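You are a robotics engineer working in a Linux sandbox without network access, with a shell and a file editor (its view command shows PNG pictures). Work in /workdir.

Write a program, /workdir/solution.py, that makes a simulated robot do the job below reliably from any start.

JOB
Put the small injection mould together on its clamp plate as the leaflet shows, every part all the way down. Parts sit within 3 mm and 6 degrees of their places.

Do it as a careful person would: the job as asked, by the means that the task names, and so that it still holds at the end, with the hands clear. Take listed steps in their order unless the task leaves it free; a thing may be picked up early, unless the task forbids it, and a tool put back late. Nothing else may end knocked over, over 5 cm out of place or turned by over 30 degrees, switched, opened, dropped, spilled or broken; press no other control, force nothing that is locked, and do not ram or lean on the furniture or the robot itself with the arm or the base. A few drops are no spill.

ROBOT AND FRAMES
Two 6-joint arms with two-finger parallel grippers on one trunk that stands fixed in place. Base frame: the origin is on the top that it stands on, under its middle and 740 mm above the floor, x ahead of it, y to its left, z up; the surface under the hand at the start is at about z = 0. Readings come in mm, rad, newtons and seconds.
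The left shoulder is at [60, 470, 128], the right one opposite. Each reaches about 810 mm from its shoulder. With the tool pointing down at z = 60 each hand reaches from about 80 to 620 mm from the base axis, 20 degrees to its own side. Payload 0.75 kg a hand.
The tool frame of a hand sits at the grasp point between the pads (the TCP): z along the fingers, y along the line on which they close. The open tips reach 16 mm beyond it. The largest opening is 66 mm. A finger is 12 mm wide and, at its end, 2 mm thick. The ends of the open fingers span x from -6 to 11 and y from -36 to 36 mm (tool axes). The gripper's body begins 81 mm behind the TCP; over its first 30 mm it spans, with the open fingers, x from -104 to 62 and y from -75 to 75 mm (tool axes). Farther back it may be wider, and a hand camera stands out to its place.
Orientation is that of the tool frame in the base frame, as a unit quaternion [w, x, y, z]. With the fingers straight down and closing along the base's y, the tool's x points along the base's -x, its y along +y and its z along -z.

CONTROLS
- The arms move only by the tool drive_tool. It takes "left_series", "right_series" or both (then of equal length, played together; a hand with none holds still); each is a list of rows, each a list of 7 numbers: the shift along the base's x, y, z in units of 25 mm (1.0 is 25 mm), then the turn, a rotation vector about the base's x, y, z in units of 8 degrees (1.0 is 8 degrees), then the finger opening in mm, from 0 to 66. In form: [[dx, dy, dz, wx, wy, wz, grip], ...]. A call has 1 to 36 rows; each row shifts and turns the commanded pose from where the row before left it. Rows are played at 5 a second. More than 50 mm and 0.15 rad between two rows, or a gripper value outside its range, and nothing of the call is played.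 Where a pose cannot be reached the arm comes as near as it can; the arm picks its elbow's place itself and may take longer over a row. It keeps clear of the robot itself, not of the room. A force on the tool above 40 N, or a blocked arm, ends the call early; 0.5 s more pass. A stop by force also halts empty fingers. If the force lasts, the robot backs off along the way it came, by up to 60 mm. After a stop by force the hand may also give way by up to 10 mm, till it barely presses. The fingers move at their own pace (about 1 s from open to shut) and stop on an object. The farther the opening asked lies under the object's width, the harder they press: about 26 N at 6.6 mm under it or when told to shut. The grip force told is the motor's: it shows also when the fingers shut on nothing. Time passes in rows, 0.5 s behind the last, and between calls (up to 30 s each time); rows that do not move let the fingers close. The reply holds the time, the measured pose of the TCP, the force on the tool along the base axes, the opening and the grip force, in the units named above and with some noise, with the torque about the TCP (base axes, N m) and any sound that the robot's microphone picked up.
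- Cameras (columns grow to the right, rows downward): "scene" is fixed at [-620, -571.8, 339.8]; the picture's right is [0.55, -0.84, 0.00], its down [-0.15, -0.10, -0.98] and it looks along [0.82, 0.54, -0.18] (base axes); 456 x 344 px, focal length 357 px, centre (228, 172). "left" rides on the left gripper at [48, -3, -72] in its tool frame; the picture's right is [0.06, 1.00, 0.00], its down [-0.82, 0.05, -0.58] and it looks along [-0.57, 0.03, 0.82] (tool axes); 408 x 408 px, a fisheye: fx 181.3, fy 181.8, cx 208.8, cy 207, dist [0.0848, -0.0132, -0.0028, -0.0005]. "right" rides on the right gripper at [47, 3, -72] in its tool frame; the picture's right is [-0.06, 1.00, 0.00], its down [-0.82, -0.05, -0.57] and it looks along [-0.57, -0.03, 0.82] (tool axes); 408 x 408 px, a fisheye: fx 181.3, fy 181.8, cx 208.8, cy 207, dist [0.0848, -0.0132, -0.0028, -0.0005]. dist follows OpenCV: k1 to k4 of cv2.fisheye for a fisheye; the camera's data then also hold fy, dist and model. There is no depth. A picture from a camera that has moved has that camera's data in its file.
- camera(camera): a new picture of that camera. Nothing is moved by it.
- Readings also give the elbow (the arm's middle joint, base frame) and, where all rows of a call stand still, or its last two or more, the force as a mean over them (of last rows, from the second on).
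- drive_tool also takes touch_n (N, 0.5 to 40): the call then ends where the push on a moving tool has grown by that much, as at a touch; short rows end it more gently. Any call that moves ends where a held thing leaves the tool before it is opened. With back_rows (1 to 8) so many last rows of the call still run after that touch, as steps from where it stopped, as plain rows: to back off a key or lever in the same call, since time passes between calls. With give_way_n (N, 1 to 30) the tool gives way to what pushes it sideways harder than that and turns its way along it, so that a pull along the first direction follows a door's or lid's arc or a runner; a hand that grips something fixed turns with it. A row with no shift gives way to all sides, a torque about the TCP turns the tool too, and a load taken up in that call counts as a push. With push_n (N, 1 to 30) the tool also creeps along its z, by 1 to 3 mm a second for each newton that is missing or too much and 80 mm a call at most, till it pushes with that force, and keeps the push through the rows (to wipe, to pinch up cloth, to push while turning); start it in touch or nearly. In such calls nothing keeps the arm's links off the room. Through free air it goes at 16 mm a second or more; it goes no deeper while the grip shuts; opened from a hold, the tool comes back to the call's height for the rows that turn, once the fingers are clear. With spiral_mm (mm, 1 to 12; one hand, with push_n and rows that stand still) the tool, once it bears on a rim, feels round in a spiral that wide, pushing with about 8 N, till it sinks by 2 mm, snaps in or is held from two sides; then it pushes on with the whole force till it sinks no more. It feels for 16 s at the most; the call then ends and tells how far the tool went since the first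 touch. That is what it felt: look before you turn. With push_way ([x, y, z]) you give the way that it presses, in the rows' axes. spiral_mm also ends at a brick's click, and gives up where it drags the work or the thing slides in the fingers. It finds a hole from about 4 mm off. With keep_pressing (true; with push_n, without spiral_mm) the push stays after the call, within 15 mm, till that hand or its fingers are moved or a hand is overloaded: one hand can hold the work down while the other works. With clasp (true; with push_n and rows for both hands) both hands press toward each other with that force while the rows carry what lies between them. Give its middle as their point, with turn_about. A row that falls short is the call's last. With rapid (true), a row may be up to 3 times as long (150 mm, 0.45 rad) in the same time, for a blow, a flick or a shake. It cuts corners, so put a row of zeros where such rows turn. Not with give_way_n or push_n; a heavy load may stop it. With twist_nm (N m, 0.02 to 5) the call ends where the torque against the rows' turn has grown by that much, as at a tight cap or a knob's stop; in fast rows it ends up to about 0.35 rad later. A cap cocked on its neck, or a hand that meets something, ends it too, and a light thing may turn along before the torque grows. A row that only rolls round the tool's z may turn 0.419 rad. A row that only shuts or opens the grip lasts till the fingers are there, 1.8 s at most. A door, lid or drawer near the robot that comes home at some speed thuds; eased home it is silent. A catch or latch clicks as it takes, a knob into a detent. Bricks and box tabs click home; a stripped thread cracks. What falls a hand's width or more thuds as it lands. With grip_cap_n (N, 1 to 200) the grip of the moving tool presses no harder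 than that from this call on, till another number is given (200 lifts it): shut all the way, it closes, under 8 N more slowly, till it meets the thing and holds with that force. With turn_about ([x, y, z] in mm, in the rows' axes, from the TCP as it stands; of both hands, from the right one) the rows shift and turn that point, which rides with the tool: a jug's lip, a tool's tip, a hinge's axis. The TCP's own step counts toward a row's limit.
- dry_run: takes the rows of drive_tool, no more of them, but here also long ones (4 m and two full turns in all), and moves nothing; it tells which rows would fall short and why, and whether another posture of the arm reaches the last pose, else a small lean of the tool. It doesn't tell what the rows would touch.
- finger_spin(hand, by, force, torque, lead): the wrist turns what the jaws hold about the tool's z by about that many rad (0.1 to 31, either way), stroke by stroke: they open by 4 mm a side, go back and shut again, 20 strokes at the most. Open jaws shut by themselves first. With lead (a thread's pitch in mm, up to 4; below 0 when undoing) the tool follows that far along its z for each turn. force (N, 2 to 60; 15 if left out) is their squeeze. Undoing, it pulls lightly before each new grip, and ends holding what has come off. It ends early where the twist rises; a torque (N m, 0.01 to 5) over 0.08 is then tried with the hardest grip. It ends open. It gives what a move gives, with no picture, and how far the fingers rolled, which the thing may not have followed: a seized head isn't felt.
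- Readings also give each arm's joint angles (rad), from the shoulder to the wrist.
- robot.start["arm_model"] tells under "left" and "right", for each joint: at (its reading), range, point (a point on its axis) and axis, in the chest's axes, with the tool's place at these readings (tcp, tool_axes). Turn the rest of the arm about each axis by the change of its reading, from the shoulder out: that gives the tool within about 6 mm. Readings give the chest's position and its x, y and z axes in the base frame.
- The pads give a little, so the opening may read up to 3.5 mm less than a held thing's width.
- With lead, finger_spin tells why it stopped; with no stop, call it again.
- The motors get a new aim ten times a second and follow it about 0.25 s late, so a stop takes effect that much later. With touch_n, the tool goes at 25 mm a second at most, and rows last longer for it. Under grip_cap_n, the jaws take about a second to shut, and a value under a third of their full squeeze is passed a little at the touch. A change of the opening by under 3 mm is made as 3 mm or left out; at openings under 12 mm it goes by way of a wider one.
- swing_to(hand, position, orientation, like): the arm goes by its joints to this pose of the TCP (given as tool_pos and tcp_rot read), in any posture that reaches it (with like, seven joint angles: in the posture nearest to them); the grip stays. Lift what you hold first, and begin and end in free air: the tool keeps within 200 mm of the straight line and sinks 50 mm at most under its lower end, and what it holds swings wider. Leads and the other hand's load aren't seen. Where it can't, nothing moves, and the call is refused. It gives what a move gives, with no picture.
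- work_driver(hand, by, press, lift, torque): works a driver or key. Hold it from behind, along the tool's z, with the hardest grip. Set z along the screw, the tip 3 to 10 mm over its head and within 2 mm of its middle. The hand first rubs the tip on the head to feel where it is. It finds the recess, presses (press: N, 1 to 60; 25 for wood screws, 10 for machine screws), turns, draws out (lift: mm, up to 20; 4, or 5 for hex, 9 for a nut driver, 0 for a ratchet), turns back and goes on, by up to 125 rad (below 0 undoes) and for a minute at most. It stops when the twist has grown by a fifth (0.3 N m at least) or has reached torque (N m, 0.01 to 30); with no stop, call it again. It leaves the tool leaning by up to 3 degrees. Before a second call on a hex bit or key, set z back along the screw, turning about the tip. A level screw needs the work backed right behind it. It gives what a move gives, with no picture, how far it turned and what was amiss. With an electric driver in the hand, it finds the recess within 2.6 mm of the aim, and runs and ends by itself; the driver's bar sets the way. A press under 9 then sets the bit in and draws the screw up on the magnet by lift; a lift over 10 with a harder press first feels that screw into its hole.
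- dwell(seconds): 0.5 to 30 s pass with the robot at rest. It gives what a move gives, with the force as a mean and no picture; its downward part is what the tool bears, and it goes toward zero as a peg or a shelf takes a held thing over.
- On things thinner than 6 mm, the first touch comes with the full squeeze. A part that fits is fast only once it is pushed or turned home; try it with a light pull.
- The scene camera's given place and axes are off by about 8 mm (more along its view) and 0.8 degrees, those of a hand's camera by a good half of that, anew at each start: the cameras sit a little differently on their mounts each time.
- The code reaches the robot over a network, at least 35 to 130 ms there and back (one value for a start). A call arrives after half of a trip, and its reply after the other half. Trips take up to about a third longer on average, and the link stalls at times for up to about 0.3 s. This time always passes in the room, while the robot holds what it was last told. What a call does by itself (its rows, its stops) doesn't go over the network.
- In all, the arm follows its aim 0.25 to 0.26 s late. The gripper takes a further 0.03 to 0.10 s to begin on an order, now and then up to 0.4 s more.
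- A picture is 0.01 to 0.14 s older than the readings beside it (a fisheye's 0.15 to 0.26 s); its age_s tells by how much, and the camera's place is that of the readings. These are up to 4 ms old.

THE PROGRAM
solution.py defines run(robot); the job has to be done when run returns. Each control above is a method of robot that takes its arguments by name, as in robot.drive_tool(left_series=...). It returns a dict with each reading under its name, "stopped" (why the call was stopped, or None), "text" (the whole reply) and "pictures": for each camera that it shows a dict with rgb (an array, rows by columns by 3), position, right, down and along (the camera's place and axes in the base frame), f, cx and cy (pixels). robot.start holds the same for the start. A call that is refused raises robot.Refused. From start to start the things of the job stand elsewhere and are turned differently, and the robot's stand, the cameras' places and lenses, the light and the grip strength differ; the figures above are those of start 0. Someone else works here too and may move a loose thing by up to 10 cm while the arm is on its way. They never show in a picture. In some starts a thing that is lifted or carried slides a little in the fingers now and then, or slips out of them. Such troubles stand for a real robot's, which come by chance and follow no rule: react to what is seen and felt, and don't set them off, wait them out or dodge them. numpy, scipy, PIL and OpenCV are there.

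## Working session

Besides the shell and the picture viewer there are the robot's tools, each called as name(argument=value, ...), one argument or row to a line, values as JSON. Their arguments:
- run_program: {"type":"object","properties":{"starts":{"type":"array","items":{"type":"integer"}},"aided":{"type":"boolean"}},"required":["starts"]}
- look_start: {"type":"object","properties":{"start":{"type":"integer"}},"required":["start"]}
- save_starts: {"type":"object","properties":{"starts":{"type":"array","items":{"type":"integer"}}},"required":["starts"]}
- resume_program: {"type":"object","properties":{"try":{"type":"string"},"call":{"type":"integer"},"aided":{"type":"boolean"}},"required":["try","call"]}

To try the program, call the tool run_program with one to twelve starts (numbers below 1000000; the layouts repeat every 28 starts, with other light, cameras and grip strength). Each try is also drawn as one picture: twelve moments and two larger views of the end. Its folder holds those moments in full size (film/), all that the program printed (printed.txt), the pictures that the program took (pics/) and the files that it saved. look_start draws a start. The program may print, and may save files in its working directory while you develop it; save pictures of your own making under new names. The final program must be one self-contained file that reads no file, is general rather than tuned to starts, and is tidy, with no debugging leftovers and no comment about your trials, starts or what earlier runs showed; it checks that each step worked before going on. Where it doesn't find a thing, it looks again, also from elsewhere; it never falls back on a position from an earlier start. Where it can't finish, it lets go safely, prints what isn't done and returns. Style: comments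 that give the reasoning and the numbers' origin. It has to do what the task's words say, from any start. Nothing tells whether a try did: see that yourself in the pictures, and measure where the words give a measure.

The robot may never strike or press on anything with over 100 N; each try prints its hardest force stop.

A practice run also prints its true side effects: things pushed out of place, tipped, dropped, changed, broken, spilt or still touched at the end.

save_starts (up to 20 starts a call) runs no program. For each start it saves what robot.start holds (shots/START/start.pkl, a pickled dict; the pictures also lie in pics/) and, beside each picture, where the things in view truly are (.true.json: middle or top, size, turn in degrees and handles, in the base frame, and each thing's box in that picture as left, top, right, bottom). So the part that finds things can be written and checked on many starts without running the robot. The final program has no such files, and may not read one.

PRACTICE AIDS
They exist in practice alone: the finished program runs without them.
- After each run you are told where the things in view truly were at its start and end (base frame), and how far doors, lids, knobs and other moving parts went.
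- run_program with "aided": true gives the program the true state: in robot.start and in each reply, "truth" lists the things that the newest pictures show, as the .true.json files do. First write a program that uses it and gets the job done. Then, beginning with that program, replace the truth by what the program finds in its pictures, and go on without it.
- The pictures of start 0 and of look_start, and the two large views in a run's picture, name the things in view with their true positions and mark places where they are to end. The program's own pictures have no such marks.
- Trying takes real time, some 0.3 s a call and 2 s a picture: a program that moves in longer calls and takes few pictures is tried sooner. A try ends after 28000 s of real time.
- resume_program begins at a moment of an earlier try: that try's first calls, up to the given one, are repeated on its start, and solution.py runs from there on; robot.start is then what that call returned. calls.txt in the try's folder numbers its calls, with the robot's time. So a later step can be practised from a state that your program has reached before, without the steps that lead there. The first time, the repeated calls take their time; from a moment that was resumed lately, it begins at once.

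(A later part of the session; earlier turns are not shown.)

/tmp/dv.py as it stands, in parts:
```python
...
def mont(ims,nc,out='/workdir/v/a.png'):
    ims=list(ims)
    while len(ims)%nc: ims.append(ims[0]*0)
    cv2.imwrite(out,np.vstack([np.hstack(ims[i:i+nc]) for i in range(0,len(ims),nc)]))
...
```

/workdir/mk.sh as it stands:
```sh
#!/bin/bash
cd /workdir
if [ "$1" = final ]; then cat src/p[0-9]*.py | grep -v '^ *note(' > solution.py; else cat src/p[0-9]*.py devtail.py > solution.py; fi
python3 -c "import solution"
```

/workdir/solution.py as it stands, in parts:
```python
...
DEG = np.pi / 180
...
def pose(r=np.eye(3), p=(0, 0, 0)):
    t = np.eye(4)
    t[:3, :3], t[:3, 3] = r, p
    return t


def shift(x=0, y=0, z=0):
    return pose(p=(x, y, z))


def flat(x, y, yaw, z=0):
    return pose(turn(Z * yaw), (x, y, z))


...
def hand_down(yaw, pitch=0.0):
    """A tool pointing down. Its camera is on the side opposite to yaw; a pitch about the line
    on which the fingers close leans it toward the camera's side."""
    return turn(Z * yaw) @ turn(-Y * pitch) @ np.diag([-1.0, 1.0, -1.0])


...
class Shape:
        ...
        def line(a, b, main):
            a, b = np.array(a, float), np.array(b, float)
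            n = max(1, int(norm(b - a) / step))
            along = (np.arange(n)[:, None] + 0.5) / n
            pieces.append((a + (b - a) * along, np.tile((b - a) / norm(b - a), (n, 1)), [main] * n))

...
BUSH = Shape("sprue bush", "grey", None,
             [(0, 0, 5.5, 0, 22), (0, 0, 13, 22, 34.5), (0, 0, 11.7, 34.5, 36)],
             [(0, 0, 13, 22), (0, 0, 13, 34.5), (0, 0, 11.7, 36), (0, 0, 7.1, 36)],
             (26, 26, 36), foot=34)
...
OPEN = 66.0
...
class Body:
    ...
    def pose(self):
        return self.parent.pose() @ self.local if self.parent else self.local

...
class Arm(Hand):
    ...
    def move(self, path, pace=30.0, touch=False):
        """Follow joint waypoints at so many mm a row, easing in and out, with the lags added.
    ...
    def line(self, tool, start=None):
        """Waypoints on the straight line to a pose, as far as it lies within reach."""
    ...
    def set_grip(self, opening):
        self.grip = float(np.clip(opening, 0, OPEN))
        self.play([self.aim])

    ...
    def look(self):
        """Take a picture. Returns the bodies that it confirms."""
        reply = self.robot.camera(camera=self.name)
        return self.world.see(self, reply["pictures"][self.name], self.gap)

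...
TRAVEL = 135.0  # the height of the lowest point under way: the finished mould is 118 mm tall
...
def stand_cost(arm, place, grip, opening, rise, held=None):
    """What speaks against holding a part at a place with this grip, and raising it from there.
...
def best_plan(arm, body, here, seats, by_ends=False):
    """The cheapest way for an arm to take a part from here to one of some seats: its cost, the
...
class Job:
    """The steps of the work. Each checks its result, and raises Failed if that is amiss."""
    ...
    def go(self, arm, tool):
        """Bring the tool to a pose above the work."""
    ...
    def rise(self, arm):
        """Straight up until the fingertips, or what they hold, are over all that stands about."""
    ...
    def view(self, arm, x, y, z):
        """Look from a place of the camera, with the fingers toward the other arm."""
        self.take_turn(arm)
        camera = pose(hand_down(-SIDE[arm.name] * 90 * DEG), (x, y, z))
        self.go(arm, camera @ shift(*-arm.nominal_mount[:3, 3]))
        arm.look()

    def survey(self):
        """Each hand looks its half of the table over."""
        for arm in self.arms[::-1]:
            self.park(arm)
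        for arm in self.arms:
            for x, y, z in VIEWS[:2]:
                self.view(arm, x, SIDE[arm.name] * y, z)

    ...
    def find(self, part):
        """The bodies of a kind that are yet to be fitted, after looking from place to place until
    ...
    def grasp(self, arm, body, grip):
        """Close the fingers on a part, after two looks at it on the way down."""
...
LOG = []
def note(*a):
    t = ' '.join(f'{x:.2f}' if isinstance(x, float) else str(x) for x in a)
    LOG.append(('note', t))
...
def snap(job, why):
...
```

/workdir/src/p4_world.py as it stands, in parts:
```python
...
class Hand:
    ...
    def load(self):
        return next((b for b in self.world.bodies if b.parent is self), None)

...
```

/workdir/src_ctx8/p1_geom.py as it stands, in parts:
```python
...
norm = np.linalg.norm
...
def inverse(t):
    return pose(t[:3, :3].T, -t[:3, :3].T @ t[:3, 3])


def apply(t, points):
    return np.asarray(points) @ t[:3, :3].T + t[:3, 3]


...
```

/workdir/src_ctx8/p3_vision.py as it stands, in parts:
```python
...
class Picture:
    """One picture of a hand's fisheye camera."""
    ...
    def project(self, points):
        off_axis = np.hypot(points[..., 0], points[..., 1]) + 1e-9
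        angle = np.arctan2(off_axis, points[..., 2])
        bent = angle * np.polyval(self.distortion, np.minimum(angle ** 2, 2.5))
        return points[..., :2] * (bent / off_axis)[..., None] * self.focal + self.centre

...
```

```bash
cd /workdir && cat dv.py | head -40; python3 ov.py 038_start2025 297 300 303 305 308 311 -n -s 1.6 -b 74,60,344,300; ls runs | grep 028; for r in 025_start100 028_start200 028_start208 028_start210 028_start212; do grep -c "bush has slipped" runs/$r/notes.txt; grep -A6 "bush has slipped" runs/$r/notes.txt | grep "look\|PLAN" | head -4 | cut -c1-150; done; cat t22.py 2>/dev/null | head -30; ls *.py
```

```text
import pickle,sys,time,glob,numpy as np,cv2
src=''.join(open(f).read() for f in sorted(glob.glob('/workdir/src/p[0-9]*.py')))
exec(compile(src,'sol','exec'),globals())
np.set_printoptions(precision=2,suppress=True,linewidth=170)
def unsign(h,q):
    q=np.array(q,float)[[0,1,3,4,5,6]]
    return q*([-1,1,1,-1,1,-1] if h=='left' else 1)
def overlay(w,hand,pic,sc=2,box=None,bodies=None,mask=True):
    im=pic.rgb[:,:,::-1].copy()
    if mask: im[~pic.free]=im[~pic.free]*.8+(0,0,30)
    im=cv2.resize(im.astype(np.uint8),None,fx=sc,fy=sc,interpolation=cv2.INTER_CUBIC)
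    cam=hand.camera.pose()
    for b in bodies or w.bodies:
        if not b.known(): continue
        f=Fit.__new__(Fit);f.pose=inverse(cam)@b.pose()
        oth=[(o.shape,inverse(o.pose())@cam,.4) for o in w.bodies if o is not b and o.known() and not o.lost]
        for u in in_view(pic,b.shape,f.pose,oth)[1]: cv2.circle(im,tuple(((u+.5)*sc*16-8).round().astype(int)),11,(0,0,255) if b.lost else (0,255,0),-1,cv2.LINE_AA,4)
    if box: im=im[int(box[1]*sc):int(box[3]*sc),int(box[0]*sc):int(box[2]*sc)]
    return im
def mont(ims,nc,out='/workdir/v/a.png'):
    ims=list(ims)
    while len(ims)%nc: ims.append(ims[0]*0)
    cv2.imwrite(out,np.vstack([np.hstack(ims[i:i+nc]) for i in range(0,len(ims),nc)]))
def errs(w,truth):
    out=[]
    for b in w.bodies:
        if not b.known(): out.append(b.shape.name[:6]+' ??');continue
        T=b.pose();c=[t for t in truth if t['name'].endswith(b.shape.name)]
        if not c: continue
        t=min(c,key=lambda t:norm(np.array(t['centre'][:2])-T[:2,3]));d=T[:2,3]-t['centre'][:2]
        out.append(f"{b.shape.name[:6]}{'!' if b.lost else ''} {d[0]:.0f},{d[1]:.0f}"+('' if b.shape.round else f",{wrap(yaw_of(T)/DEG-t['yaw'],180 if b.shape is not BLOCK else 360):.0f}"))
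    return '; '.join(out)
028_start200
028_start208
028_start209
028_start210
028_start211
028_start212
038_start2028
1
  look 752 r pabl:0.99/2.7 lori:0.95/5.2 spbu?:0.36/0.8
2
  look 452 l pabl:0.99/0.4 spbu?:0.48/1.8
2
  look 434 l pabl:0.99/0.8 lori:0.86/1.2 spbu?:0.34/0.5
  look 436 l pabl:0.99/1.7 lori:0.85/1.3 spbu?:0.47/0.6
  look 438 l clpl:0.96/1.0 pabl:0.99/1.8 lori:0.99/1.1 spbu?:0.36/1.0
2
  look 423 l pabl:0.99/1.6 lori:0.94/3.5 spbu:0.32/0.6
  look 441 l pabl:0.99/2.8 lori:0.92/5.2 spbu?:0.32/0.6
1
  look 494 r pabl:0.99/0.4 lori:0.88/1.5 spbu:0.31/0.7
import pickle,numpy as np,cv2,sys
import solution as S
from solution import *
D=pickle.load(open('/tmp/held.pkl','rb'))
def refit(d,shape,sig=(3,.5,3,.01,.08,.01)):
    P=Picture(d['pic']);P.mask_fingers(d['mount'],d['gap'])
    local=d['mount']@inverse(d['cam'])@d['pose']
    a=adjoint(inverse(local)@shift(*PAD));cov=a@np.diag(np.square(sig))@a.T
    rel=inverse(d['mount'])@local
    f=Fit(P,shape,rel,rel,4*cov+spread(.1,.1,.002,.002),[],[3.5,2.5,2,2])
    new=d['mount']@f.pose
    R0=turn(-d['rot']*DEG)@local[:3,:3]
    ax0,ax=R0[:,2],new[:3,2]
    t=np.cross(ax0,ax)/DEG
    return np.r_[t[1],(new-local)[:3,3],f.support,f.matched,f.seen]
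def report(part,shape,label='',ks=(0,1,2,3)):
    for p in (0,),(8,),(16,24):
        a=np.array([refit(d,shape) for d in D if d['part']==part and d['pitch'] in p and d['k'] in ks and d['seen']])
        if len(a): print(label,p,len(a),'tilt,dx,dy,dz,sup,match,n',a.mean(0),'sd',a.std(0)[:4])
if __name__=='__main__':
    report('sprue bush',BUSH,'old')
    for rt,zc,zb,rc in ((12,34,22,7.25),(11.9,34,22,7.2),(11.8,34,22,7.2)):
        B=Shape("b","grey",None,[(0,0,5.5,0,zb),(0,0,13,zb,zc),(0,0,rt,zc,36)],[(0,0,13,zb),(0,0,13,zc),(0,0,rt,36),(0,0,rc,36)],(26,26,36),foot=35)
        report('sprue bush',B,str((rt,zc,zb,rc)))
an1.py
an10.py
an11.py
an12.py
an13.py
an14.py
an15.py
an16.py
an17.py
an18.py
an19.py
an2.py
an3.py
an4.py
an5.py
an6.py
an7.py
an8.py
an9.py
calls.py
devtail.py
dr.py
dropx.py
dropy.py
dv.py
e2.py
e3.py
e4.py
e5.py
e6.py
e7.py
e8.py
e9.py
ed.py
explib.py
kin.py
lay.py
mv.py
mv2.py
mv3.py
ob.py
ov.py
rawlib.py
rp.py
sm.py
solution.py
t1.py
t10.py
t11.py
t12.py
t13.py
t14.py
t15.py
t16.py
t16b.py
t17.py
t18.py
t19.py
t2.py
t20.py
t21.py
t22.py
t23.py
t24.py
t25.py
t26.py
t27.py
t28.py
t29.py
t3.py
t4.py
t5.py
t6.py
t7.py
t8.py
t9.py
tipx.py
tool_list.py
trk.py
vl.py
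vw.py
```

View /workdir/v/a.png

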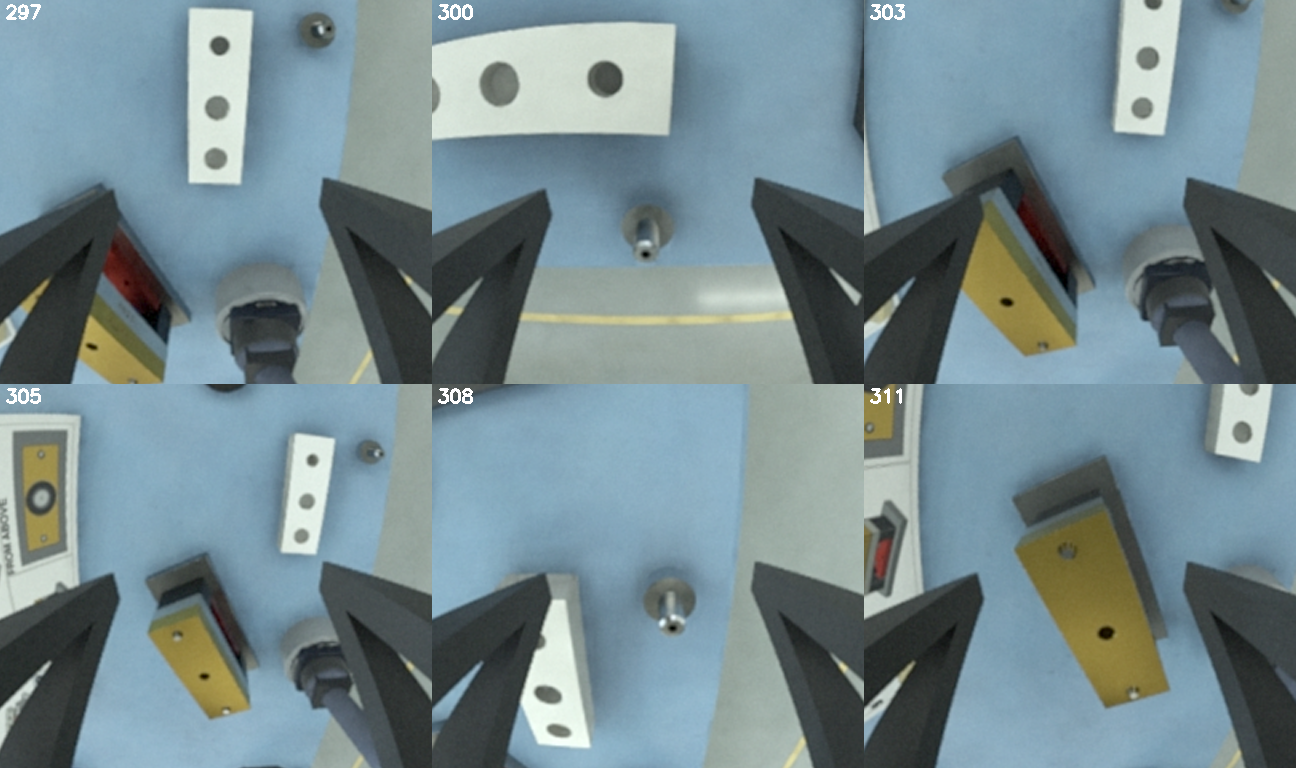

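```bash
cd /workdir && cp -r src src_ctx9 && cat dropy.py; echo ------; cat tipx.py; echo -----; cat rp.py | head -40; cat src/p1_geom.py | sed -n 1,60p
```

```text
# forced drops during the lift
_grasp = Job.grasp; DONE = {}
def grasp(self, arm, body, grip):
    _grasp(self, arm, body, grip)
    k = len(self.world.mould.shape.parts) - 1
    if DONE.get(k, 0) < WHICH.get(k, 0) and body.shape is body.shape.part:
        DONE[k] = DONE.get(k, 0) + 1; rng = np.random.default_rng(k + 20 * DONE[k] + int(arm.robot.start['left_tool_pos'][0] * 10))
        old = arm.robot; row = int(rng.integers(4, 11))
        class R:
            Refused = old.Refused
            def __getattr__(s, k): return getattr(old, k)
            def drive_tool(s, **kw):
                for r in kw[arm.name + '_series'][row:]: r[6] = min(66, arm.gap + 12)
                return old.drive_tool(**kw)
        arm.robot = R()
        try: self.rise(arm)
        finally: arm.robot = old
        note('DROP', body.shape.name, row, body.pose()[:3, 3])
        arm.set_grip(0)
Job.grasp = grasp
------

def carry(job, body, rel):
    job.find(body.shape.part)
    spots = free_spots(job.world, body, body.pose()[:2, 3] * .8 + (30, 0))[:24:6]
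    goals = [s @ flat(0, 0, k * 30 * DEG) @ rel for s in spots for k in range(12)]
    (cost, goal, take, put), arm = min(((best_plan(a, body, body.pose(), goals), a) for a in job.arms), key=lambda o: o[0][0])
    note('FAILED (dev) carry', body.shape.name, cost, goal[:3, 3])
    job.grasp(arm, body, take); job.rise(arm); job.measure(arm)
    job.set_down(arm, goal @ flat(0, 0, yaw_of(put @ body.local)))
def _place(self, arm, *a):
    self.empty_hands()
Job.place = _place
def _run(robot):
    job = Job(robot); job.survey()
    for part, mode in MODES:
        body = job.find(part)[0]; _, edge, end, *face = POSTURES[part]
        try:
            carry(job, body, end.rest); body.fallen = True
            if mode == 'edge':
                job.find(part); l, w, h = part.box
                side = globals()['_TS'] = Tipped(part, flat(0, 0, 90 * DEG) @ end.rest, (w, h, l), l / 2 - 6)
                body.shape, body.fallen = side, False; body.put(body.pose() @ flat(0, 0, -90 * DEG), None, ON_TABLE + spread(2, 0, 0, .03))
                carry(job, body, edge.rest @ inverse(side.rest))
            if mode == 'flip': carry(job, body, face[0].rest @ inverse(end.rest))
            note('DROP', part.name, mode, body.pose()[:3, 3])
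            body.drop(body.pose())
            job.fit_part(*[s for s in STEPS if s[0] is part][0])
        except Failed as e:
            note('FAILED (dev)', e); job.empty_hands()
-----
"""replay(run, n): run the present code against the logged replies up to call n; returns the Job"""
import dv
from dv import *
class Stop(BaseException): pass
class Fake:
    class Refused(Exception): pass
    def __init__(s,LG,n): s.start=LG[0][1];s.C=[e for e in LG if e[0]=='call'];s.i=0;s.n=n
    def __getattr__(s,k):
        def f(**kw):
            if s.i>=s.n or s.i>=len(s.C): raise Stop
            e=s.C[s.i];s.i+=1
            if e[1]!=k: print('diverged at',s.i,k,e[1]);raise Stop
            return e[3]
        return f
JOB=[]
_i=Job.__init__
def _init(j,r): JOB.append(j);_i(j,r)
Job.__init__=_init
dv.note=lambda *a:None
def replay(run,n):
    global FK
    FK=Fake(pickle.load(open(f'runs/{run}/log.pkl','rb')),n)
    try: dv.run(FK)
    except Stop: pass
    return JOB[-1]

# ---------------------------------------------------------------------------------------------
# Poses
# ---------------------------------------------------------------------------------------------

X, Y, Z = np.eye(3)
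DEG = np.pi / 180
norm = np.linalg.norm


def grid(*axes):
    return np.array(list(itertools.product(*axes)), float)


def skew(v):
    return np.array([[0, -v[2], v[1]], [v[2], 0, -v[0]], [-v[1], v[0], 0]])


def turn(v):
    """The rotation matrix of a rotation vector."""
    a, k = norm(v) + 1e-12, skew(v)
    return np.eye(3) + np.sin(a) / a * k + 2 * (np.sin(a / 2) / a) ** 2 * k @ k


def rotvec(r):
    return Rotation.from_matrix(r).as_rotvec()


def pose(r=np.eye(3), p=(0, 0, 0)):
    t = np.eye(4)
    t[:3, :3], t[:3, 3] = r, p
    return t


def shift(x=0, y=0, z=0):
    return pose(p=(x, y, z))


def flat(x, y, yaw, z=0):
    return pose(turn(Z * yaw), (x, y, z))


def inverse(t):
    return pose(t[:3, :3].T, -t[:3, :3].T @ t[:3, 3])


def apply(t, points):
    return np.asarray(points) @ t[:3, :3].T + t[:3, 3]


def from_twist(x):
    return pose(turn(x[3:]), x[:3])


def to_twist(t):
    return np.r_[t[:3, 3], rotvec(t[:3, :3])]


def adjoint(t):
    """Takes a twist in the frame t to the same motion in the frame that t is given in."""
```

```bash
cd /workdir && cat > bushx.py <<'E'

def _run(robot):
    job = Job(robot); job.survey()
    rng = np.random.default_rng(int(robot.start['left_tool_pos'][0] * 10 + robot.start['right_tool_pos'][2] * 1000))
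    body = job.find(BUSH)[0]
    for _ in range(3):
        (cost, goal, take, put), arm = min(((best_plan(a, body, body.pose(), [body.pose()]), a) for a in job.arms), key=lambda o: o[0][0])
        try: job.grasp(arm, body, take); break
        except Failed as f: note('FAILED', f); job.find(BUSH)
    h = rng.uniform(35, 125)
    arm.move(arm.line(shift(z=h) @ arm.pose()), 14)
    arm.move(arm.line(shift(*rng.normal(size=2) * 4, 0) @ arm.pose()), 14)
    arm.grip = 45.0
    try: arm.set_grip(45); arm.set_grip(0)
    except Failed: pass
    robot.dwell(seconds=3)
    snap(job, 'dropped')
    note('DROP', h, body.pose()[:3, 3])
    job.view(arm, *body.pose()[:2, 3], 240)
    def truth():
        for e in LOG[::-1]:
            if e[0] == 'call' and e[1] == 'camera':
                return [t for t in e[3].get('truth', []) if 'bush' in t['name']]
    t = truth(); note('TRUTH', t); print('h', round(h), t)
    if t:
        for yaw in (90, -90, 0, 180):
            for back in (100, 45):
                grip = pose(hand_down(yaw * DEG), Z * 30) @ shift(*-back * arm.nominal_mount[:3, 2])
                near = flat(*t[0]['centre'][:2], 0)
                if stand_cost(arm, near, grip, OPEN, 40) < 30:
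                    try:
                        job.rise(arm); tool = near @ grip
                        job.go(arm, shift(z=max(0, TRAVEL + 16 - tool[2, 3])) @ tool); arm.move(arm.line(tool), 20); arm.look()
                    except Failed: pass
    job.rise(arm)
E
./mk.sh; cat bushx.py >> solution.py
```

```text
(no output)
```

run_program(
  starts=[300,301,302,303,304,305,306,307,308,309],
  aided=true,
)

```text
start 300: the program ran to its end; ended at 105 s after 53 calls; force stops 0; side effects: none; picture: runs/039_start300/film.png
truly, at the start (base frame, mm): mould clamp plate middle [155.0, 54.0, 54.0], turned -108.0 degrees; spacer block middle [14.0, 142.0, 22.0], turned -113.0 degrees; spacer block middle [58.0, 268.0, 22.0], turned -89.0 degrees; ejector pin plate middle [169.0, 340.0, 39.0], turned -73.0 degrees; return spring middle [34.0, -114.0, 31.0], turned -83.0 degrees; return spring middle [38.0, -152.0, 31.0], turned -83.0 degrees; core plate middle [272.0, 271.0, 10.0], turned -98.0 degrees; core insert middle [130.0, -107.0, 12.0], turned -117.0 degrees; core insert middle [165.0, -158.0, 12.0], turned -107.0 degrees; cavity plate middle [271.0, -168.0, 11.0], turned -103.0 degrees; sprue bush middle [44.0, -193.0, 30.0], turned -83.0 degrees; locating ring middle [142.0, -241.0, 6.0], turned -119.0 degrees; brass bush middle [554.0, -491.0, 15.0], turned 0.0 degrees; brass bush middle [554.0, -448.0, 15.0], turned 0.0 degrees; brass bush middle [554.0, -411.0, 15.0], turned 0.0 degrees; brass bush middle [606.0, -412.0, 15.0], turned 0.0 degrees
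truly, at the end (base frame, mm): mould clamp plate middle [155.0, 54.0, 54.0], turned -108.0 degrees; spacer block middle [14.0, 142.0, 22.0], turned -113.0 degrees; spacer block middle [58.0, 268.0, 22.0], turned -89.0 degrees; ejector pin plate middle [169.0, 340.0, 39.0], turned -73.0 degrees; return spring middle [34.0, -114.0, 31.0], turned -83.0 degrees; return spring middle [38.0, -152.0, 31.0], turned -83.0 degrees; core plate middle [272.0, 271.0, 10.0], turned -98.0 degrees; core insert middle [130.0, -107.0, 12.0], turned -117.0 degrees; core insert middle [165.0, -158.0, 12.0], turned -107.0 degrees; cavity plate middle [271.0, -168.0, 11.0], turned -103.0 degrees; sprue bush middle [99.0, -218.0, 11.0], turned 164.0 degrees; locating ring middle [144.0, -242.0, 6.0], turned -120.0 degrees; parts block middle [39.0, -156.0, 13.0], turned -83.0 degrees
h 118 [{'name': 'sprue bush', 'centre': [99.0, -218.0, 11.0], 'size': [26.0, 26.0, 36.0], 'yaw': 164.0, 'tilt': 70, 'foot_top_z': [-12.0, 34.0]}]

start 301: the program ran to its end; ended at 61 s after 30 calls; force stops 0; side effects: none; picture: runs/039_start301/film.png
truly, at the start (base frame, mm): mould clamp plate middle [115.0, 51.0, 54.0], turned -85.0 degrees; spacer block middle [-71.0, 177.0, 22.0], turned -103.0 degrees; spacer block middle [-37.0, 227.0, 22.0], turned -91.0 degrees; ejector pin plate middle [44.0, 253.0, 39.0], turned -81.0 degrees; return spring middle [-6.0, -92.0, 31.0], turned -115.0 degrees; return spring middle [-22.0, -127.0, 31.0], turned -115.0 degrees; core plate middle [201.0, 283.0, 10.0], turned -81.0 degrees; core insert middle [66.0, -101.0, 12.0], turned -96.0 degrees; core insert middle [59.0, -164.0, 12.0], turned -101.0 degrees; cavity plate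 middle [155.0, -146.0, 11.0], turned -71.0 degrees; sprue bush middle [-40.0, -165.0, 30.0], turned -115.0 degrees; locating ring middle [41.0, -317.0, 6.0], turned -82.0 degrees; brass bush middle [504.0, -461.0, 15.0], turned 0.0 degrees; brass bush middle [504.0, -498.0, 15.0], turned 0.0 degrees; brass bush middle [504.0, -541.0, 15.0], turned 0.0 degrees; brass bush middle [556.0, -462.0, 15.0], turned 0.0 degrees
truly, at the end (base frame, mm): mould clamp plate middle [115.0, 51.0, 54.0], turned -85.0 degrees; spacer block middle [-71.0, 177.0, 22.0], turned -103.0 degrees; spacer block middle [-37.0, 227.0, 22.0], turned -91.0 degrees; ejector pin plate middle [44.0, 253.0, 39.0], turned -81.0 degrees; return spring middle [-6.0, -92.0, 31.0], turned -115.0 degrees; return spring middle [-22.0, -127.0, 31.0], turned -115.0 degrees; core plate middle [201.0, 283.0, 10.0], turned -81.0 degrees; core insert middle [66.0, -101.0, 12.0], turned -96.0 degrees; core insert middle [59.0, -164.0, 12.0], turned -101.0 degrees; cavity plate middle [155.0, -146.0, 11.0], turned -71.0 degrees; sprue bush middle [32.0, -231.0, 11.0], turned -141.0 degrees; locating ring middle [41.0, -317.0, 6.0], turned -82.0 degrees; parts block middle [-24.0, -130.0, 13.0], turned -115.0 degrees; parts bin middle [580.0, 540.0, 60.0], turned -89.0 degrees; mould leaflet middle [380.0, 116.0, 133.0], turned -85.0 degrees
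Traceback (most recent call last):
  File "solution.py", line 2033, in run
    try: _run(Spy(robot))
         ~~~~^^^^^^^^^^^^
  File "solution.py", line 2056, in _run
    job.view(arm, *body.pose()[:2, 3], 240)
    ~~~~~~~~^^^^^^^^^^^^^^^^^^^^^^^^^^^^^^^
  File "solution.py", line 1580, in view
    self.go(arm, camera @ shift(*-arm.nominal_mount[:3, 3]))
    ~~~~~~~^^^^^^^^^^^^^^^^^^^^^^^^^^^^^^^^^^^^^^^^^^^^^^^^^
  File "solution.py", line 1538, in go
    raise Failed("the arm was stopped on its way")
<run_path>.Failed: the arm was stopped on its way

start 302: the program ran to its end; ended at 111 s after 51 calls; force stops 0; side effects: none; picture: runs/039_start302/film.png
truly, at the start (base frame, mm): mould clamp plate middle [108.0, -10.0, 54.0], turned 90.0 degrees; spacer block middle [226.0, -91.0, 22.0], turned 56.0 degrees; spacer block middle [228.0, -171.0, 22.0], turned 83.0 degrees; ejector pin plate middle [146.0, -271.0, 39.0], turned 114.0 degrees; return spring middle [221.0, 184.0, 31.0], turned 110.0 degrees; return spring middle [208.0, 220.0, 31.0], turned 110.0 degrees; core plate middle [29.0, -281.0, 10.0], turned 101.0 degrees; core insert middle [252.0, 63.0, 12.0], turned 55.0 degrees; core insert middle [107.0, 193.0, 12.0], turned 62.0 degrees; cavity plate middle [-3.0, 213.0, 11.0], turned 105.0 degrees; sprue bush middle [194.0, 259.0, 30.0], turned 110.0 degrees; locating ring middle [103.0, 289.0, 6.0], turned 92.0 degrees; parts block middle [207.0, 223.0, 13.0], turned 110.0 degrees
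truly, at the end (base frame, mm): mould clamp plate middle [108.0, -10.0, 54.0], turned 90.0 degrees; spacer block middle [226.0, -91.0, 22.0], turned 56.0 degrees; spacer block middle [228.0, -171.0, 22.0], turned 83.0 degrees; ejector pin plate middle [146.0, -271.0, 39.0], turned 114.0 degrees; return spring middle [221.0, 184.0, 31.0], turned 110.0 degrees; return spring middle [208.0, 220.0, 31.0], turned 110.0 degrees; core plate middle [29.0, -281.0, 10.0], turned 101.0 degrees; core insert middle [252.0, 63.0, 12.0], turned 55.0 degrees; core insert middle [107.0, 193.0, 12.0], turned 62.0 degrees; cavity plate middle [-3.0, 213.0, 11.0], turned 105.0 degrees; sprue bush middle [117.0, 367.0, 11.0], turned 105.0 degrees; locating ring middle [103.0, 288.0, 6.0], turned 92.0 degrees; parts block middle [207.0, 224.0, 13.0], turned 110.0 degrees
h 86 [{'name': 'sprue bush', 'centre': [117.0, 367.0, 11.0], 'size': [26.0, 26.0, 36.0], 'yaw': 105.0, 'tilt': 70, 'foot_top_z': [-11.0, 33.0]}]

start 303: the program ran to its end; ended at 112 s after 55 calls; force stops 0; side effects: none; picture: runs/039_start303/film.png
truly, at the start (base frame, mm): mould clamp plate middle [115.0, 8.0, 54.0], turned 89.0 degrees; spacer block middle [143.0, -144.0, 22.0], turned 97.0 degrees; spacer block middle [236.0, -242.0, 22.0], turned 101.0 degrees; ejector pin plate middle [119.0, -278.0, 39.0], turned 91.0 degrees; return spring middle [259.0, 139.0, 31.0], turned 105.0 degrees; return spring middle [249.0, 176.0, 31.0], turned 105.0 degrees; core plate middle [19.0, -257.0, 10.0], turned 73.0 degrees; core insert middle [221.0, 9.0, 12.0], turned 93.0 degrees; core insert middle [97.0, 142.0, 12.0], turned 93.0 degrees; cavity plate middle [20.0, 209.0,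 11.0], turned 105.0 degrees; sprue bush middle [238.0, 216.0, 30.0], turned 105.0 degrees; locating ring middle [207.0, 317.0, 6.0], turned 75.0 degrees; parts block middle [248.0, 180.0, 13.0], turned 105.0 degrees
truly, at the end (base frame, mm): mould clamp plate middle [115.0, 8.0, 54.0], turned 89.0 degrees; spacer block middle [143.0, -144.0, 22.0], turned 97.0 degrees; spacer block middle [236.0, -242.0, 22.0], turned 101.0 degrees; ejector pin plate middle [119.0, -278.0, 39.0], turned 91.0 degrees; return spring middle [259.0, 140.0, 31.0], turned 105.0 degrees; return spring middle [249.0, 176.0, 31.0], turned 105.0 degrees; core plate middle [19.0, -257.0, 10.0], turned 73.0 degrees; core insert middle [221.0, 9.0, 12.0], turned 93.0 degrees; core insert middle [97.0, 142.0, 12.0], turned 93.0 degrees; cavity plate middle [20.0, 209.0, 11.0], turned 105.0 degrees; sprue bush middle [63.0, 257.0, 13.0], turned 1.0 degrees; locating ring middle [207.0, 317.0, 6.0], turned 75.0 degrees; parts block middle [248.0, 180.0, 13.0], turned 105.0 degrees; mould leaflet middle [-214.0, 73.0, 133.0], turned 78.0 degrees
h 85 [{'name': 'sprue bush', 'centre': [63.0, 257.0, 13.0], 'size': [26.0, 26.0, 36.0], 'yaw': 1.0, 'tilt': 90, 'foot_top_z': [-2.0, 28.0]}]

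start 304: the program ran to its end; ended at 125 s after 59 calls; force stops 0; side effects: none; picture: runs/039_start304/film.png
truly, at the start (base frame, mm): mould clamp plate middle [160.0, -102.0, 54.0], turned 64.0 degrees; spacer block middle [250.0, -246.0, 22.0], turned 106.0 degrees; spacer block middle [259.0, -323.0, 22.0], turned 103.0 degrees; ejector pin plate middle [130.0, -290.0, 39.0], turned 81.0 degrees; return spring middle [313.0, 74.0, 31.0], turned 123.0 degrees; return spring middle [292.0, 106.0, 31.0], turned 123.0 degrees; core plate middle [23.0, -252.0, 10.0], turned 84.0 degrees; core insert middle [279.0, 14.0, 12.0], turned 100.0 degrees; core insert middle [124.0, 158.0, 12.0], turned 95.0 degrees; cavity plate middle [38.0, 185.0, 11.0], turned 78.0 degrees; sprue bush middle [269.0, 141.0, 30.0], turned 123.0 degrees; locating ring middle [249.0, 276.0, 6.0], turned 65.0 degrees
truly, at the end (base frame, mm): mould clamp plate middle [160.0, -102.0, 54.0], turned 64.0 degrees; spacer block middle [250.0, -246.0, 22.0], turned 106.0 degrees; spacer block middle [259.0, -323.0, 22.0], turned 103.0 degrees; ejector pin plate middle [130.0, -290.0, 39.0], turned 81.0 degrees; return spring middle [313.0, 74.0, 31.0], turned 123.0 degrees; return spring middle [292.0, 106.0, 31.0], turned 123.0 degrees; core plate middle [23.0, -252.0, 10.0], turned 84.0 degrees; core insert middle [279.0, 14.0, 12.0], turned 100.0 degrees; core insert middle [124.0, 158.0, 12.0], turned 94.0 degrees; cavity plate middle [38.0, 185.0, 11.0], turned 78.0 degrees; sprue bush middle [145.0, 180.0, 13.0], turned -126.0 degrees; locating ring middle [249.0, 276.0, 6.0], turned 65.0 degrees; parts block middle [290.0, 109.0, 13.0], turned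 123.0 degrees; mould leaflet middle [-168.0, -78.0, 133.0], turned 91.0 degrees
h 66 [{'name': 'sprue bush', 'centre': [145.0, 180.0, 13.0], 'size': [26.0, 26.0, 36.0], 'yaw': -126.0, 'tilt': 90, 'foot_top_z': [0.0, 26.0]}]

start 305: the program ran to its end; ended at 139 s after 64 calls; force stops 0; side effects: none; picture: runs/039_start305/film.png
truly, at the start (base frame, mm): mould clamp plate middle [101.0, -29.0, 54.0], turned 90.0 degrees; spacer block middle [239.0, -63.0, 22.0], turned 79.0 degrees; spacer block middle [206.0, -135.0, 22.0], turned 129.0 degrees; ejector pin plate middle [117.0, -192.0, 39.0], turned 93.0 degrees; return spring middle [239.0, 70.0, 31.0], turned 69.0 degrees; return spring middle [253.0, 106.0, 31.0], turned 69.0 degrees; core plate middle [3.0, -281.0, 10.0], turned 81.0 degrees; core insert middle [174.0, 123.0, 12.0], turned 76.0 degrees; core insert middle [98.0, 202.0, 12.0], turned 62.0 degrees; cavity plate middle [3.0, 178.0, 11.0], turned 66.0 degrees; sprue bush middle [268.0, 145.0, 30.0], turned 69.0 degrees; locating ring middle [129.0, 328.0, 6.0], turned 64.0 degrees
truly, at the end (base frame, mm): mould clamp plate middle [101.0, -29.0, 54.0], turned 90.0 degrees; spacer block middle [239.0, -63.0, 22.0], turned 79.0 degrees; spacer block middle [206.0, -135.0, 22.0], turned 129.0 degrees; ejector pin plate middle [117.0, -192.0, 39.0], turned 93.0 degrees; return spring middle [239.0, 70.0, 31.0], turned 69.0 degrees; return spring middle [253.0, 106.0, 31.0], turned 69.0 degrees; core plate middle [3.0, -281.0, 10.0], turned 81.0 degrees; core insert middle [174.0, 123.0, 12.0], turned 76.0 degrees; core insert middle [98.0, 202.0, 12.0], turned 62.0 degrees; cavity plate middle [3.0,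 178.0, 11.0], turned 66.0 degrees; sprue bush middle [262.0, 211.0, 11.0], turned -157.0 degrees; locating ring middle [129.0, 328.0, 6.0], turned 64.0 degrees; parts block middle [254.0, 110.0, 13.0], turned 69.0 degrees
h 64 [{'name': 'sprue bush', 'centre': [262.0, 211.0, 11.0], 'size': [26.0, 26.0, 36.0], 'yaw': -157.0, 'tilt': 70, 'foot_top_z': [-10.0, 32.0]}]

start 306: the program ran to its end; ended at 130 s after 63 calls; force stops 0; side effects: none; picture: runs/039_start306/film.png
truly, at the start (base frame, mm): mould clamp plate middle [119.0, -13.0, 54.0], turned 99.0 degrees; spacer block middle [130.0, -149.0, 22.0], turned 99.0 degrees; spacer block middle [262.0, -177.0, 22.0], turned 94.0 degrees; ejector pin plate middle [107.0, -296.0, 39.0], turned 103.0 degrees; return spring middle [207.0, 238.0, 31.0], turned 54.0 degrees; return spring middle [230.0, 269.0, 31.0], turned 54.0 degrees; core plate middle [26.0, -251.0, 10.0], turned 91.0 degrees; core insert middle [229.0, 44.0, 12.0], turned 105.0 degrees; core insert middle [98.0, 141.0, 12.0], turned 69.0 degrees; cavity plate middle [0.0, 177.0, 11.0], turned 74.0 degrees; sprue bush middle [254.0, 303.0, 30.0], turned 54.0 degrees; locating ring middle [113.0, 302.0, 6.0], turned 112.0 degrees; parts block middle [232.0, 272.0, 13.0], turned 54.0 degrees
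truly, at the end (base frame, mm): mould clamp plate middle [119.0, -13.0, 54.0], turned 99.0 degrees; spacer block middle [130.0, -149.0, 22.0], turned 99.0 degrees; spacer block middle [262.0, -177.0, 22.0], turned 94.0 degrees; ejector pin plate middle [107.0, -296.0, 39.0], turned 103.0 degrees; return spring middle [207.0, 238.0, 31.0], turned 54.0 degrees; return spring middle [230.0, 269.0, 31.0], turned 54.0 degrees; core plate middle [26.0, -251.0, 10.0], turned 91.0 degrees; core insert middle [229.0, 44.0, 12.0], turned 105.0 degrees; core insert middle [98.0, 141.0, 12.0], turned 69.0 degrees; cavity plate middle [0.0, 177.0, 11.0], turned 74.0 degrees; sprue bush middle [256.0, 294.0, 44.0], turned 54.0 degrees; locating ring middle [113.0, 302.0, 6.0], turned 112.0 degrees; parts block middle [232.0, 272.0, 13.0], turned 54.0 degrees
h 53 [{'name': 'sprue bush', 'centre': [256.0, 294.0, 44.0], 'size': [26.0, 26.0, 36.0], 'yaw': 54.0, 'tilt': 0, 'foot_top_z': [26.0, 62.0]}]

start 307: the program ran to its end; ended at 89 s after 44 calls; force stops 0; side effects: none; picture: runs/039_start307/film.png
truly, at the start (base frame, mm): mould clamp plate middle [171.0, 35.0, 54.0], turned -76.0 degrees; spacer block middle [60.0, 95.0, 22.0], turned -105.0 degrees; spacer block middle [14.0, 296.0, 22.0], turned -62.0 degrees; ejector pin plate middle [132.0, 290.0, 39.0], turned -72.0 degrees; return spring middle [47.0, -174.0, 31.0], turned -83.0 degrees; return spring middle [51.0, -212.0, 31.0], turned -83.0 degrees; core plate middle [240.0, 307.0, 10.0], turned -109.0 degrees; core insert middle [168.0, -120.0, 12.0], turned -69.0 degrees; core insert middle [13.0, -95.0, 12.0], turned -82.0 degrees; cavity plate middle [274.0, -222.0, 11.0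], turned -92.0 degrees; sprue bush middle [56.0, -253.0, 30.0], turned -83.0 degrees; locating ring middle [188.0, -185.0, 6.0], turned -68.0 degrees; brass bush middle [554.0, -498.0, 15.0], turned 0.0 degrees; mould leaflet middle [475.0, -7.0, 133.0], turned -93.0 degrees; brass bush middle [606.0, -462.0, 15.0], turned 0.0 degrees; parts bin middle [630.0, -500.0, 60.0], turned -89.0 degrees
truly, at the end (base frame, mm): mould clamp plate middle [171.0, 35.0, 54.0], turned -76.0 degrees; spacer block middle [60.0, 95.0, 22.0], turned -105.0 degrees; spacer block middle [14.0, 296.0, 22.0], turned -62.0 degrees; ejector pin plate middle [132.0, 290.0, 39.0], turned -72.0 degrees; return spring middle [47.0, -174.0, 31.0], turned -83.0 degrees; return spring middle [51.0, -212.0, 31.0], turned -83.0 degrees; core plate middle [240.0, 307.0, 10.0], turned -109.0 degrees; core insert middle [168.0, -120.0, 12.0], turned -69.0 degrees; core insert middle [13.0, -95.0, 12.0], turned -82.0 degrees; cavity plate middle [274.0, -222.0, 11.0], turned -92.0 degrees; sprue bush middle [22.0, -355.0, 13.0], turned -59.0 degrees; locating ring middle [188.0, -185.0, 6.0], turned -68.0 degrees; parts block middle [52.0, -216.0, 13.0], turned -83.0 degrees
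h 39 [{'name': 'sprue bush', 'centre': [22.0, -355.0, 13.0], 'size': [26.0, 26.0, 36.0], 'yaw': -59.0, 'tilt': 90, 'foot_top_z': [-5.0, 31.0]}]

start 308: the program ran to its end; ended at 104 s after 54 calls; force stops 0; side effects: none; picture: runs/039_start308/film.png
truly, at the start (base frame, mm): mould clamp plate middle [165.0, 9.0, 54.0], turned -65.0 degrees; spacer block middle [17.0, 121.0, 22.0], turned -119.0 degrees; spacer block middle [-10.0, 189.0, 22.0], turned -80.0 degrees; ejector pin plate middle [127.0, 265.0, 39.0], turned -79.0 degrees; return spring middle [0.0, -107.0, 31.0], turned -108.0 degrees; return spring middle [-12.0, -144.0, 31.0], turned -108.0 degrees; core plate middle [243.0, 302.0, 10.0], turned -82.0 degrees; core insert middle [55.0, -112.0, 12.0], turned -83.0 degrees; core insert middle [68.0, -197.0, 12.0], turned -72.0 degrees; cavity plate middle [225.0, -198.0, 11.0], turned -102.0 degrees; sprue bush middle [-24.0, -184.0, 30.0], turned -108.0 degrees; locating ring middle [93.0, -272.0, 6.0], turned -63.0 degrees; sensor cover middle [559.0, 511.0, 25.0], turned -89.0 degrees; sensor cover middle [557.0, 571.0, 25.0], turned -89.0 degrees; sensor cover middle [630.0, 511.0, 25.0], turned -93.0 degrees; parts bin middle [630.0, 540.0, 60.0], turned -89.0 degrees
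truly, at the end (base frame, mm): mould clamp plate middle [165.0, 9.0, 54.0], turned -65.0 degrees; spacer block middle [17.0, 121.0, 22.0], turned -119.0 degrees; spacer block middle [-10.0, 189.0, 22.0], turned -80.0 degrees; ejector pin plate middle [127.0, 265.0, 39.0], turned -79.0 degrees; return spring middle [0.0, -108.0, 31.0], turned -108.0 degrees; return spring middle [-12.0, -144.0, 31.0], turned -108.0 degrees; core plate middle [243.0, 302.0, 10.0], turned -82.0 degrees; core insert middle [55.0, -112.0, 12.0], turned -83.0 degrees; core insert middle [68.0, -197.0, 12.0], turned -72.0 degrees; cavity plate middle [225.0, -198.0, 11.0], turned -102.0 degrees; sprue bush middle [41.0, -189.0, 18.0], turned -124.0 degrees; locating ring middle [93.0, -272.0, 6.0], turned -63.0 degrees; parts block middle [-13.0, -148.0, 13.0], turned -108.0 degrees; mould leaflet middle [463.0, -20.0, 133.0], turned -100.0 degrees
h 114 [{'name': 'sprue bush', 'centre': [41.0, -189.0, 18.0], 'size': [26.0, 26.0, 36.0], 'yaw': -124.0, 'tilt': 180, 'foot_top_z': [0.0, 36.0]}]

start 309: the program ran to its end; ended at 59 s after 30 calls; force stops 0; side effects: md sprue on the floor; picture: runs/039_start309/film.png
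truly, at the start (base frame, mm): mould clamp plate middle [145.0, -30.0, 54.0], turned 77.0 degrees; spacer block middle [141.0, -172.0, 22.0], turned 81.0 degrees; spacer block middle [227.0, -286.0, 22.0], turned 72.0 degrees; ejector pin plate middle [119.0, -292.0, 39.0], turned 121.0 degrees; return spring middle [201.0, 151.0, 31.0], turned 77.0 degrees; return spring middle [210.0, 188.0, 31.0], turned 77.0 degrees; core plate middle [6.0, -202.0, 10.0], turned 102.0 degrees; core insert middle [43.0, 74.0, 12.0], turned 107.0 degrees; core insert middle [139.0, 215.0, 12.0], turned 74.0 degrees; cavity plate middle [30.0, 269.0, 11.0], turned 70.0 degrees; sprue bush middle [219.0, 229.0, 30.0], turned 77.0 degrees; locating ring middle [127.0, 283.0, 6.0], turned 86.0 degrees; parts block middle [211.0, 192.0, 13.0], turned 77.0 degrees
truly, at the end (base frame, mm): mould clamp plate middle [145.0, -30.0, 54.0], turned 77.0 degrees; spacer block middle [141.0, -172.0, 22.0], turned 81.0 degrees; spacer block middle [227.0, -286.0, 22.0], turned 72.0 degrees; ejector pin plate middle [119.0, -292.0, 39.0], turned 121.0 degrees; return spring middle [202.0, 151.0, 31.0], turned 77.0 degrees; return spring middle [210.0, 188.0, 31.0], turned 77.0 degrees; core plate middle [6.0, -202.0, 10.0], turned 102.0 degrees; core insert middle [43.0, 74.0, 12.0], turned 107.0 degrees; core insert middle [139.0, 215.0, 12.0], turned 74.0 degrees; cavity plate middle [30.0, 269.0, 11.0], turned 70.0 degrees; sprue bush middle [819.0, 318.0, -722.0], turned 113.0 degrees; locating ring middle [127.0, 283.0, 6.0], turned 86.0 degrees; parts block middle [211.0, 192.0, 13.0], turned 77.0 degrees
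h 97 [{'name': 'sprue bush', 'centre': [819.0, 318.0, -722.0], 'size': [26.0, 26.0, 36.0], 'yaw': 113.0, 'tilt': 180, 'foot_top_z': [-740.0, -704.0]}]
```

```bash
cd /workdir && cat > t30.py <<'E'
from dv import *
ims=[]
for s in (300,302,303,304,305,307,308):
    LG=pickle.load(open(f'runs/039_start{s}/log.pkl','rb'))
    n0=[e[1] for e in LG if e[0]=='snap' and e[2]=='dropped'][0]
    S={e[1]:e for e in LG if e[0]=='state'};row=[]
    for e in LG:
        if e[0]=='call' and e[1]=='camera' and e[4]>n0:
            t=[t for t in e[3]['truth'] if t['name']=='sprue bush']
            if not t: continue
            _,_,h,cam,mount,gap,*_=S[e[4]];pic=Picture(e[3]['pictures'][h])
            p=apply(inverse(cam),t[0]['centre']);u=pic.project(p);r=34*181/norm(p)
            M=np.array([[80/r,0,80-u[0]*80/r],[0,80/r,80-u[1]*80/r]])
            im=cv2.warpAffine(pic.rgb[:,:,::-1].astype(np.uint8),M,(160,160),flags=cv2.INTER_CUBIC)
            cv2.putText(im,f"{s}/{e[4]} {t[0]['tilt']}",(3,12),0,.4,(255,255,255),1);row.append(im)
            print(s,e[4],t[0]['centre'],end=' | ')
    print();ims+=(row+[row[0]*0]*8)[:8]
mont(ims,8)
E
python3 t30.py
```

```text
300 29 [99.0, -218.0, 11.0] | 300 32 [99.0, -218.0, 11.0] | 300 36 [99.0, -218.0, 11.0] | 300 40 [99.0, -218.0, 11.0] | 300 44 [99.0, -218.0, 11.0] | 300 48 [99.0, -218.0, 11.0] | 300 52 [99.0, -218.0, 11.0] | 
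302 31 [117.0, 367.0, 11.0] | 302 34 [117.0, 367.0, 11.0] | 302 38 [117.0, 367.0, 11.0] | 302 43 [117.0, 367.0, 11.0] | 302 46 [117.0, 367.0, 11.0] | 302 50 [117.0, 367.0, 11.0] | 
303 31 [63.0, 257.0, 13.0] | 303 34 [63.0, 257.0, 13.0] | 303 38 [63.0, 257.0, 13.0] | 303 42 [63.0, 257.0, 13.0] | 303 46 [63.0, 257.0, 13.0] | 303 50 [63.0, 257.0, 13.0] | 303 54 [63.0, 257.0, 13.0] | 
304 31 [145.0, 180.0, 13.0] | 304 34 [145.0, 180.0, 13.0] | 304 38 [145.0, 180.0, 13.0] | 304 42 [145.0, 180.0, 13.0] | 304 46 [145.0, 180.0, 13.0] | 304 50 [145.0, 180.0, 13.0] | 304 54 [145.0, 180.0, 13.0] | 304 58 [145.0, 180.0, 13.0] | 
305 32 [262.0, 211.0, 11.0] | 305 35 [262.0, 211.0, 11.0] | 305 39 [262.0, 211.0, 11.0] | 305 43 [262.0, 211.0, 11.0] | 305 47 [262.0, 211.0, 11.0] | 305 51 [262.0, 211.0, 11.0] | 305 55 [262.0, 211.0, 11.0] | 305 59 [262.0, 211.0, 11.0] | 305 63 [262.0, 211.0, 11.0] | 
307 31 [22.0, -355.0, 13.0] | 307 35 [22.0, -355.0, 13.0] | 307 39 [22.0, -355.0, 13.0] | 307 43 [22.0, -355.0, 13.0] | 
308 30 [41.0, -189.0, 18.0] | 308 33 [41.0, -189.0, 18.0] | 308 37 [41.0, -189.0, 18.0] | 308 41 [41.0, -189.0, 18.0] | 308 45 [41.0, -189.0, 18.0] | 308 49 [41.0, -189.0, 18.0] | 308 53 [41.0, -189.0, 18.0] | 
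```

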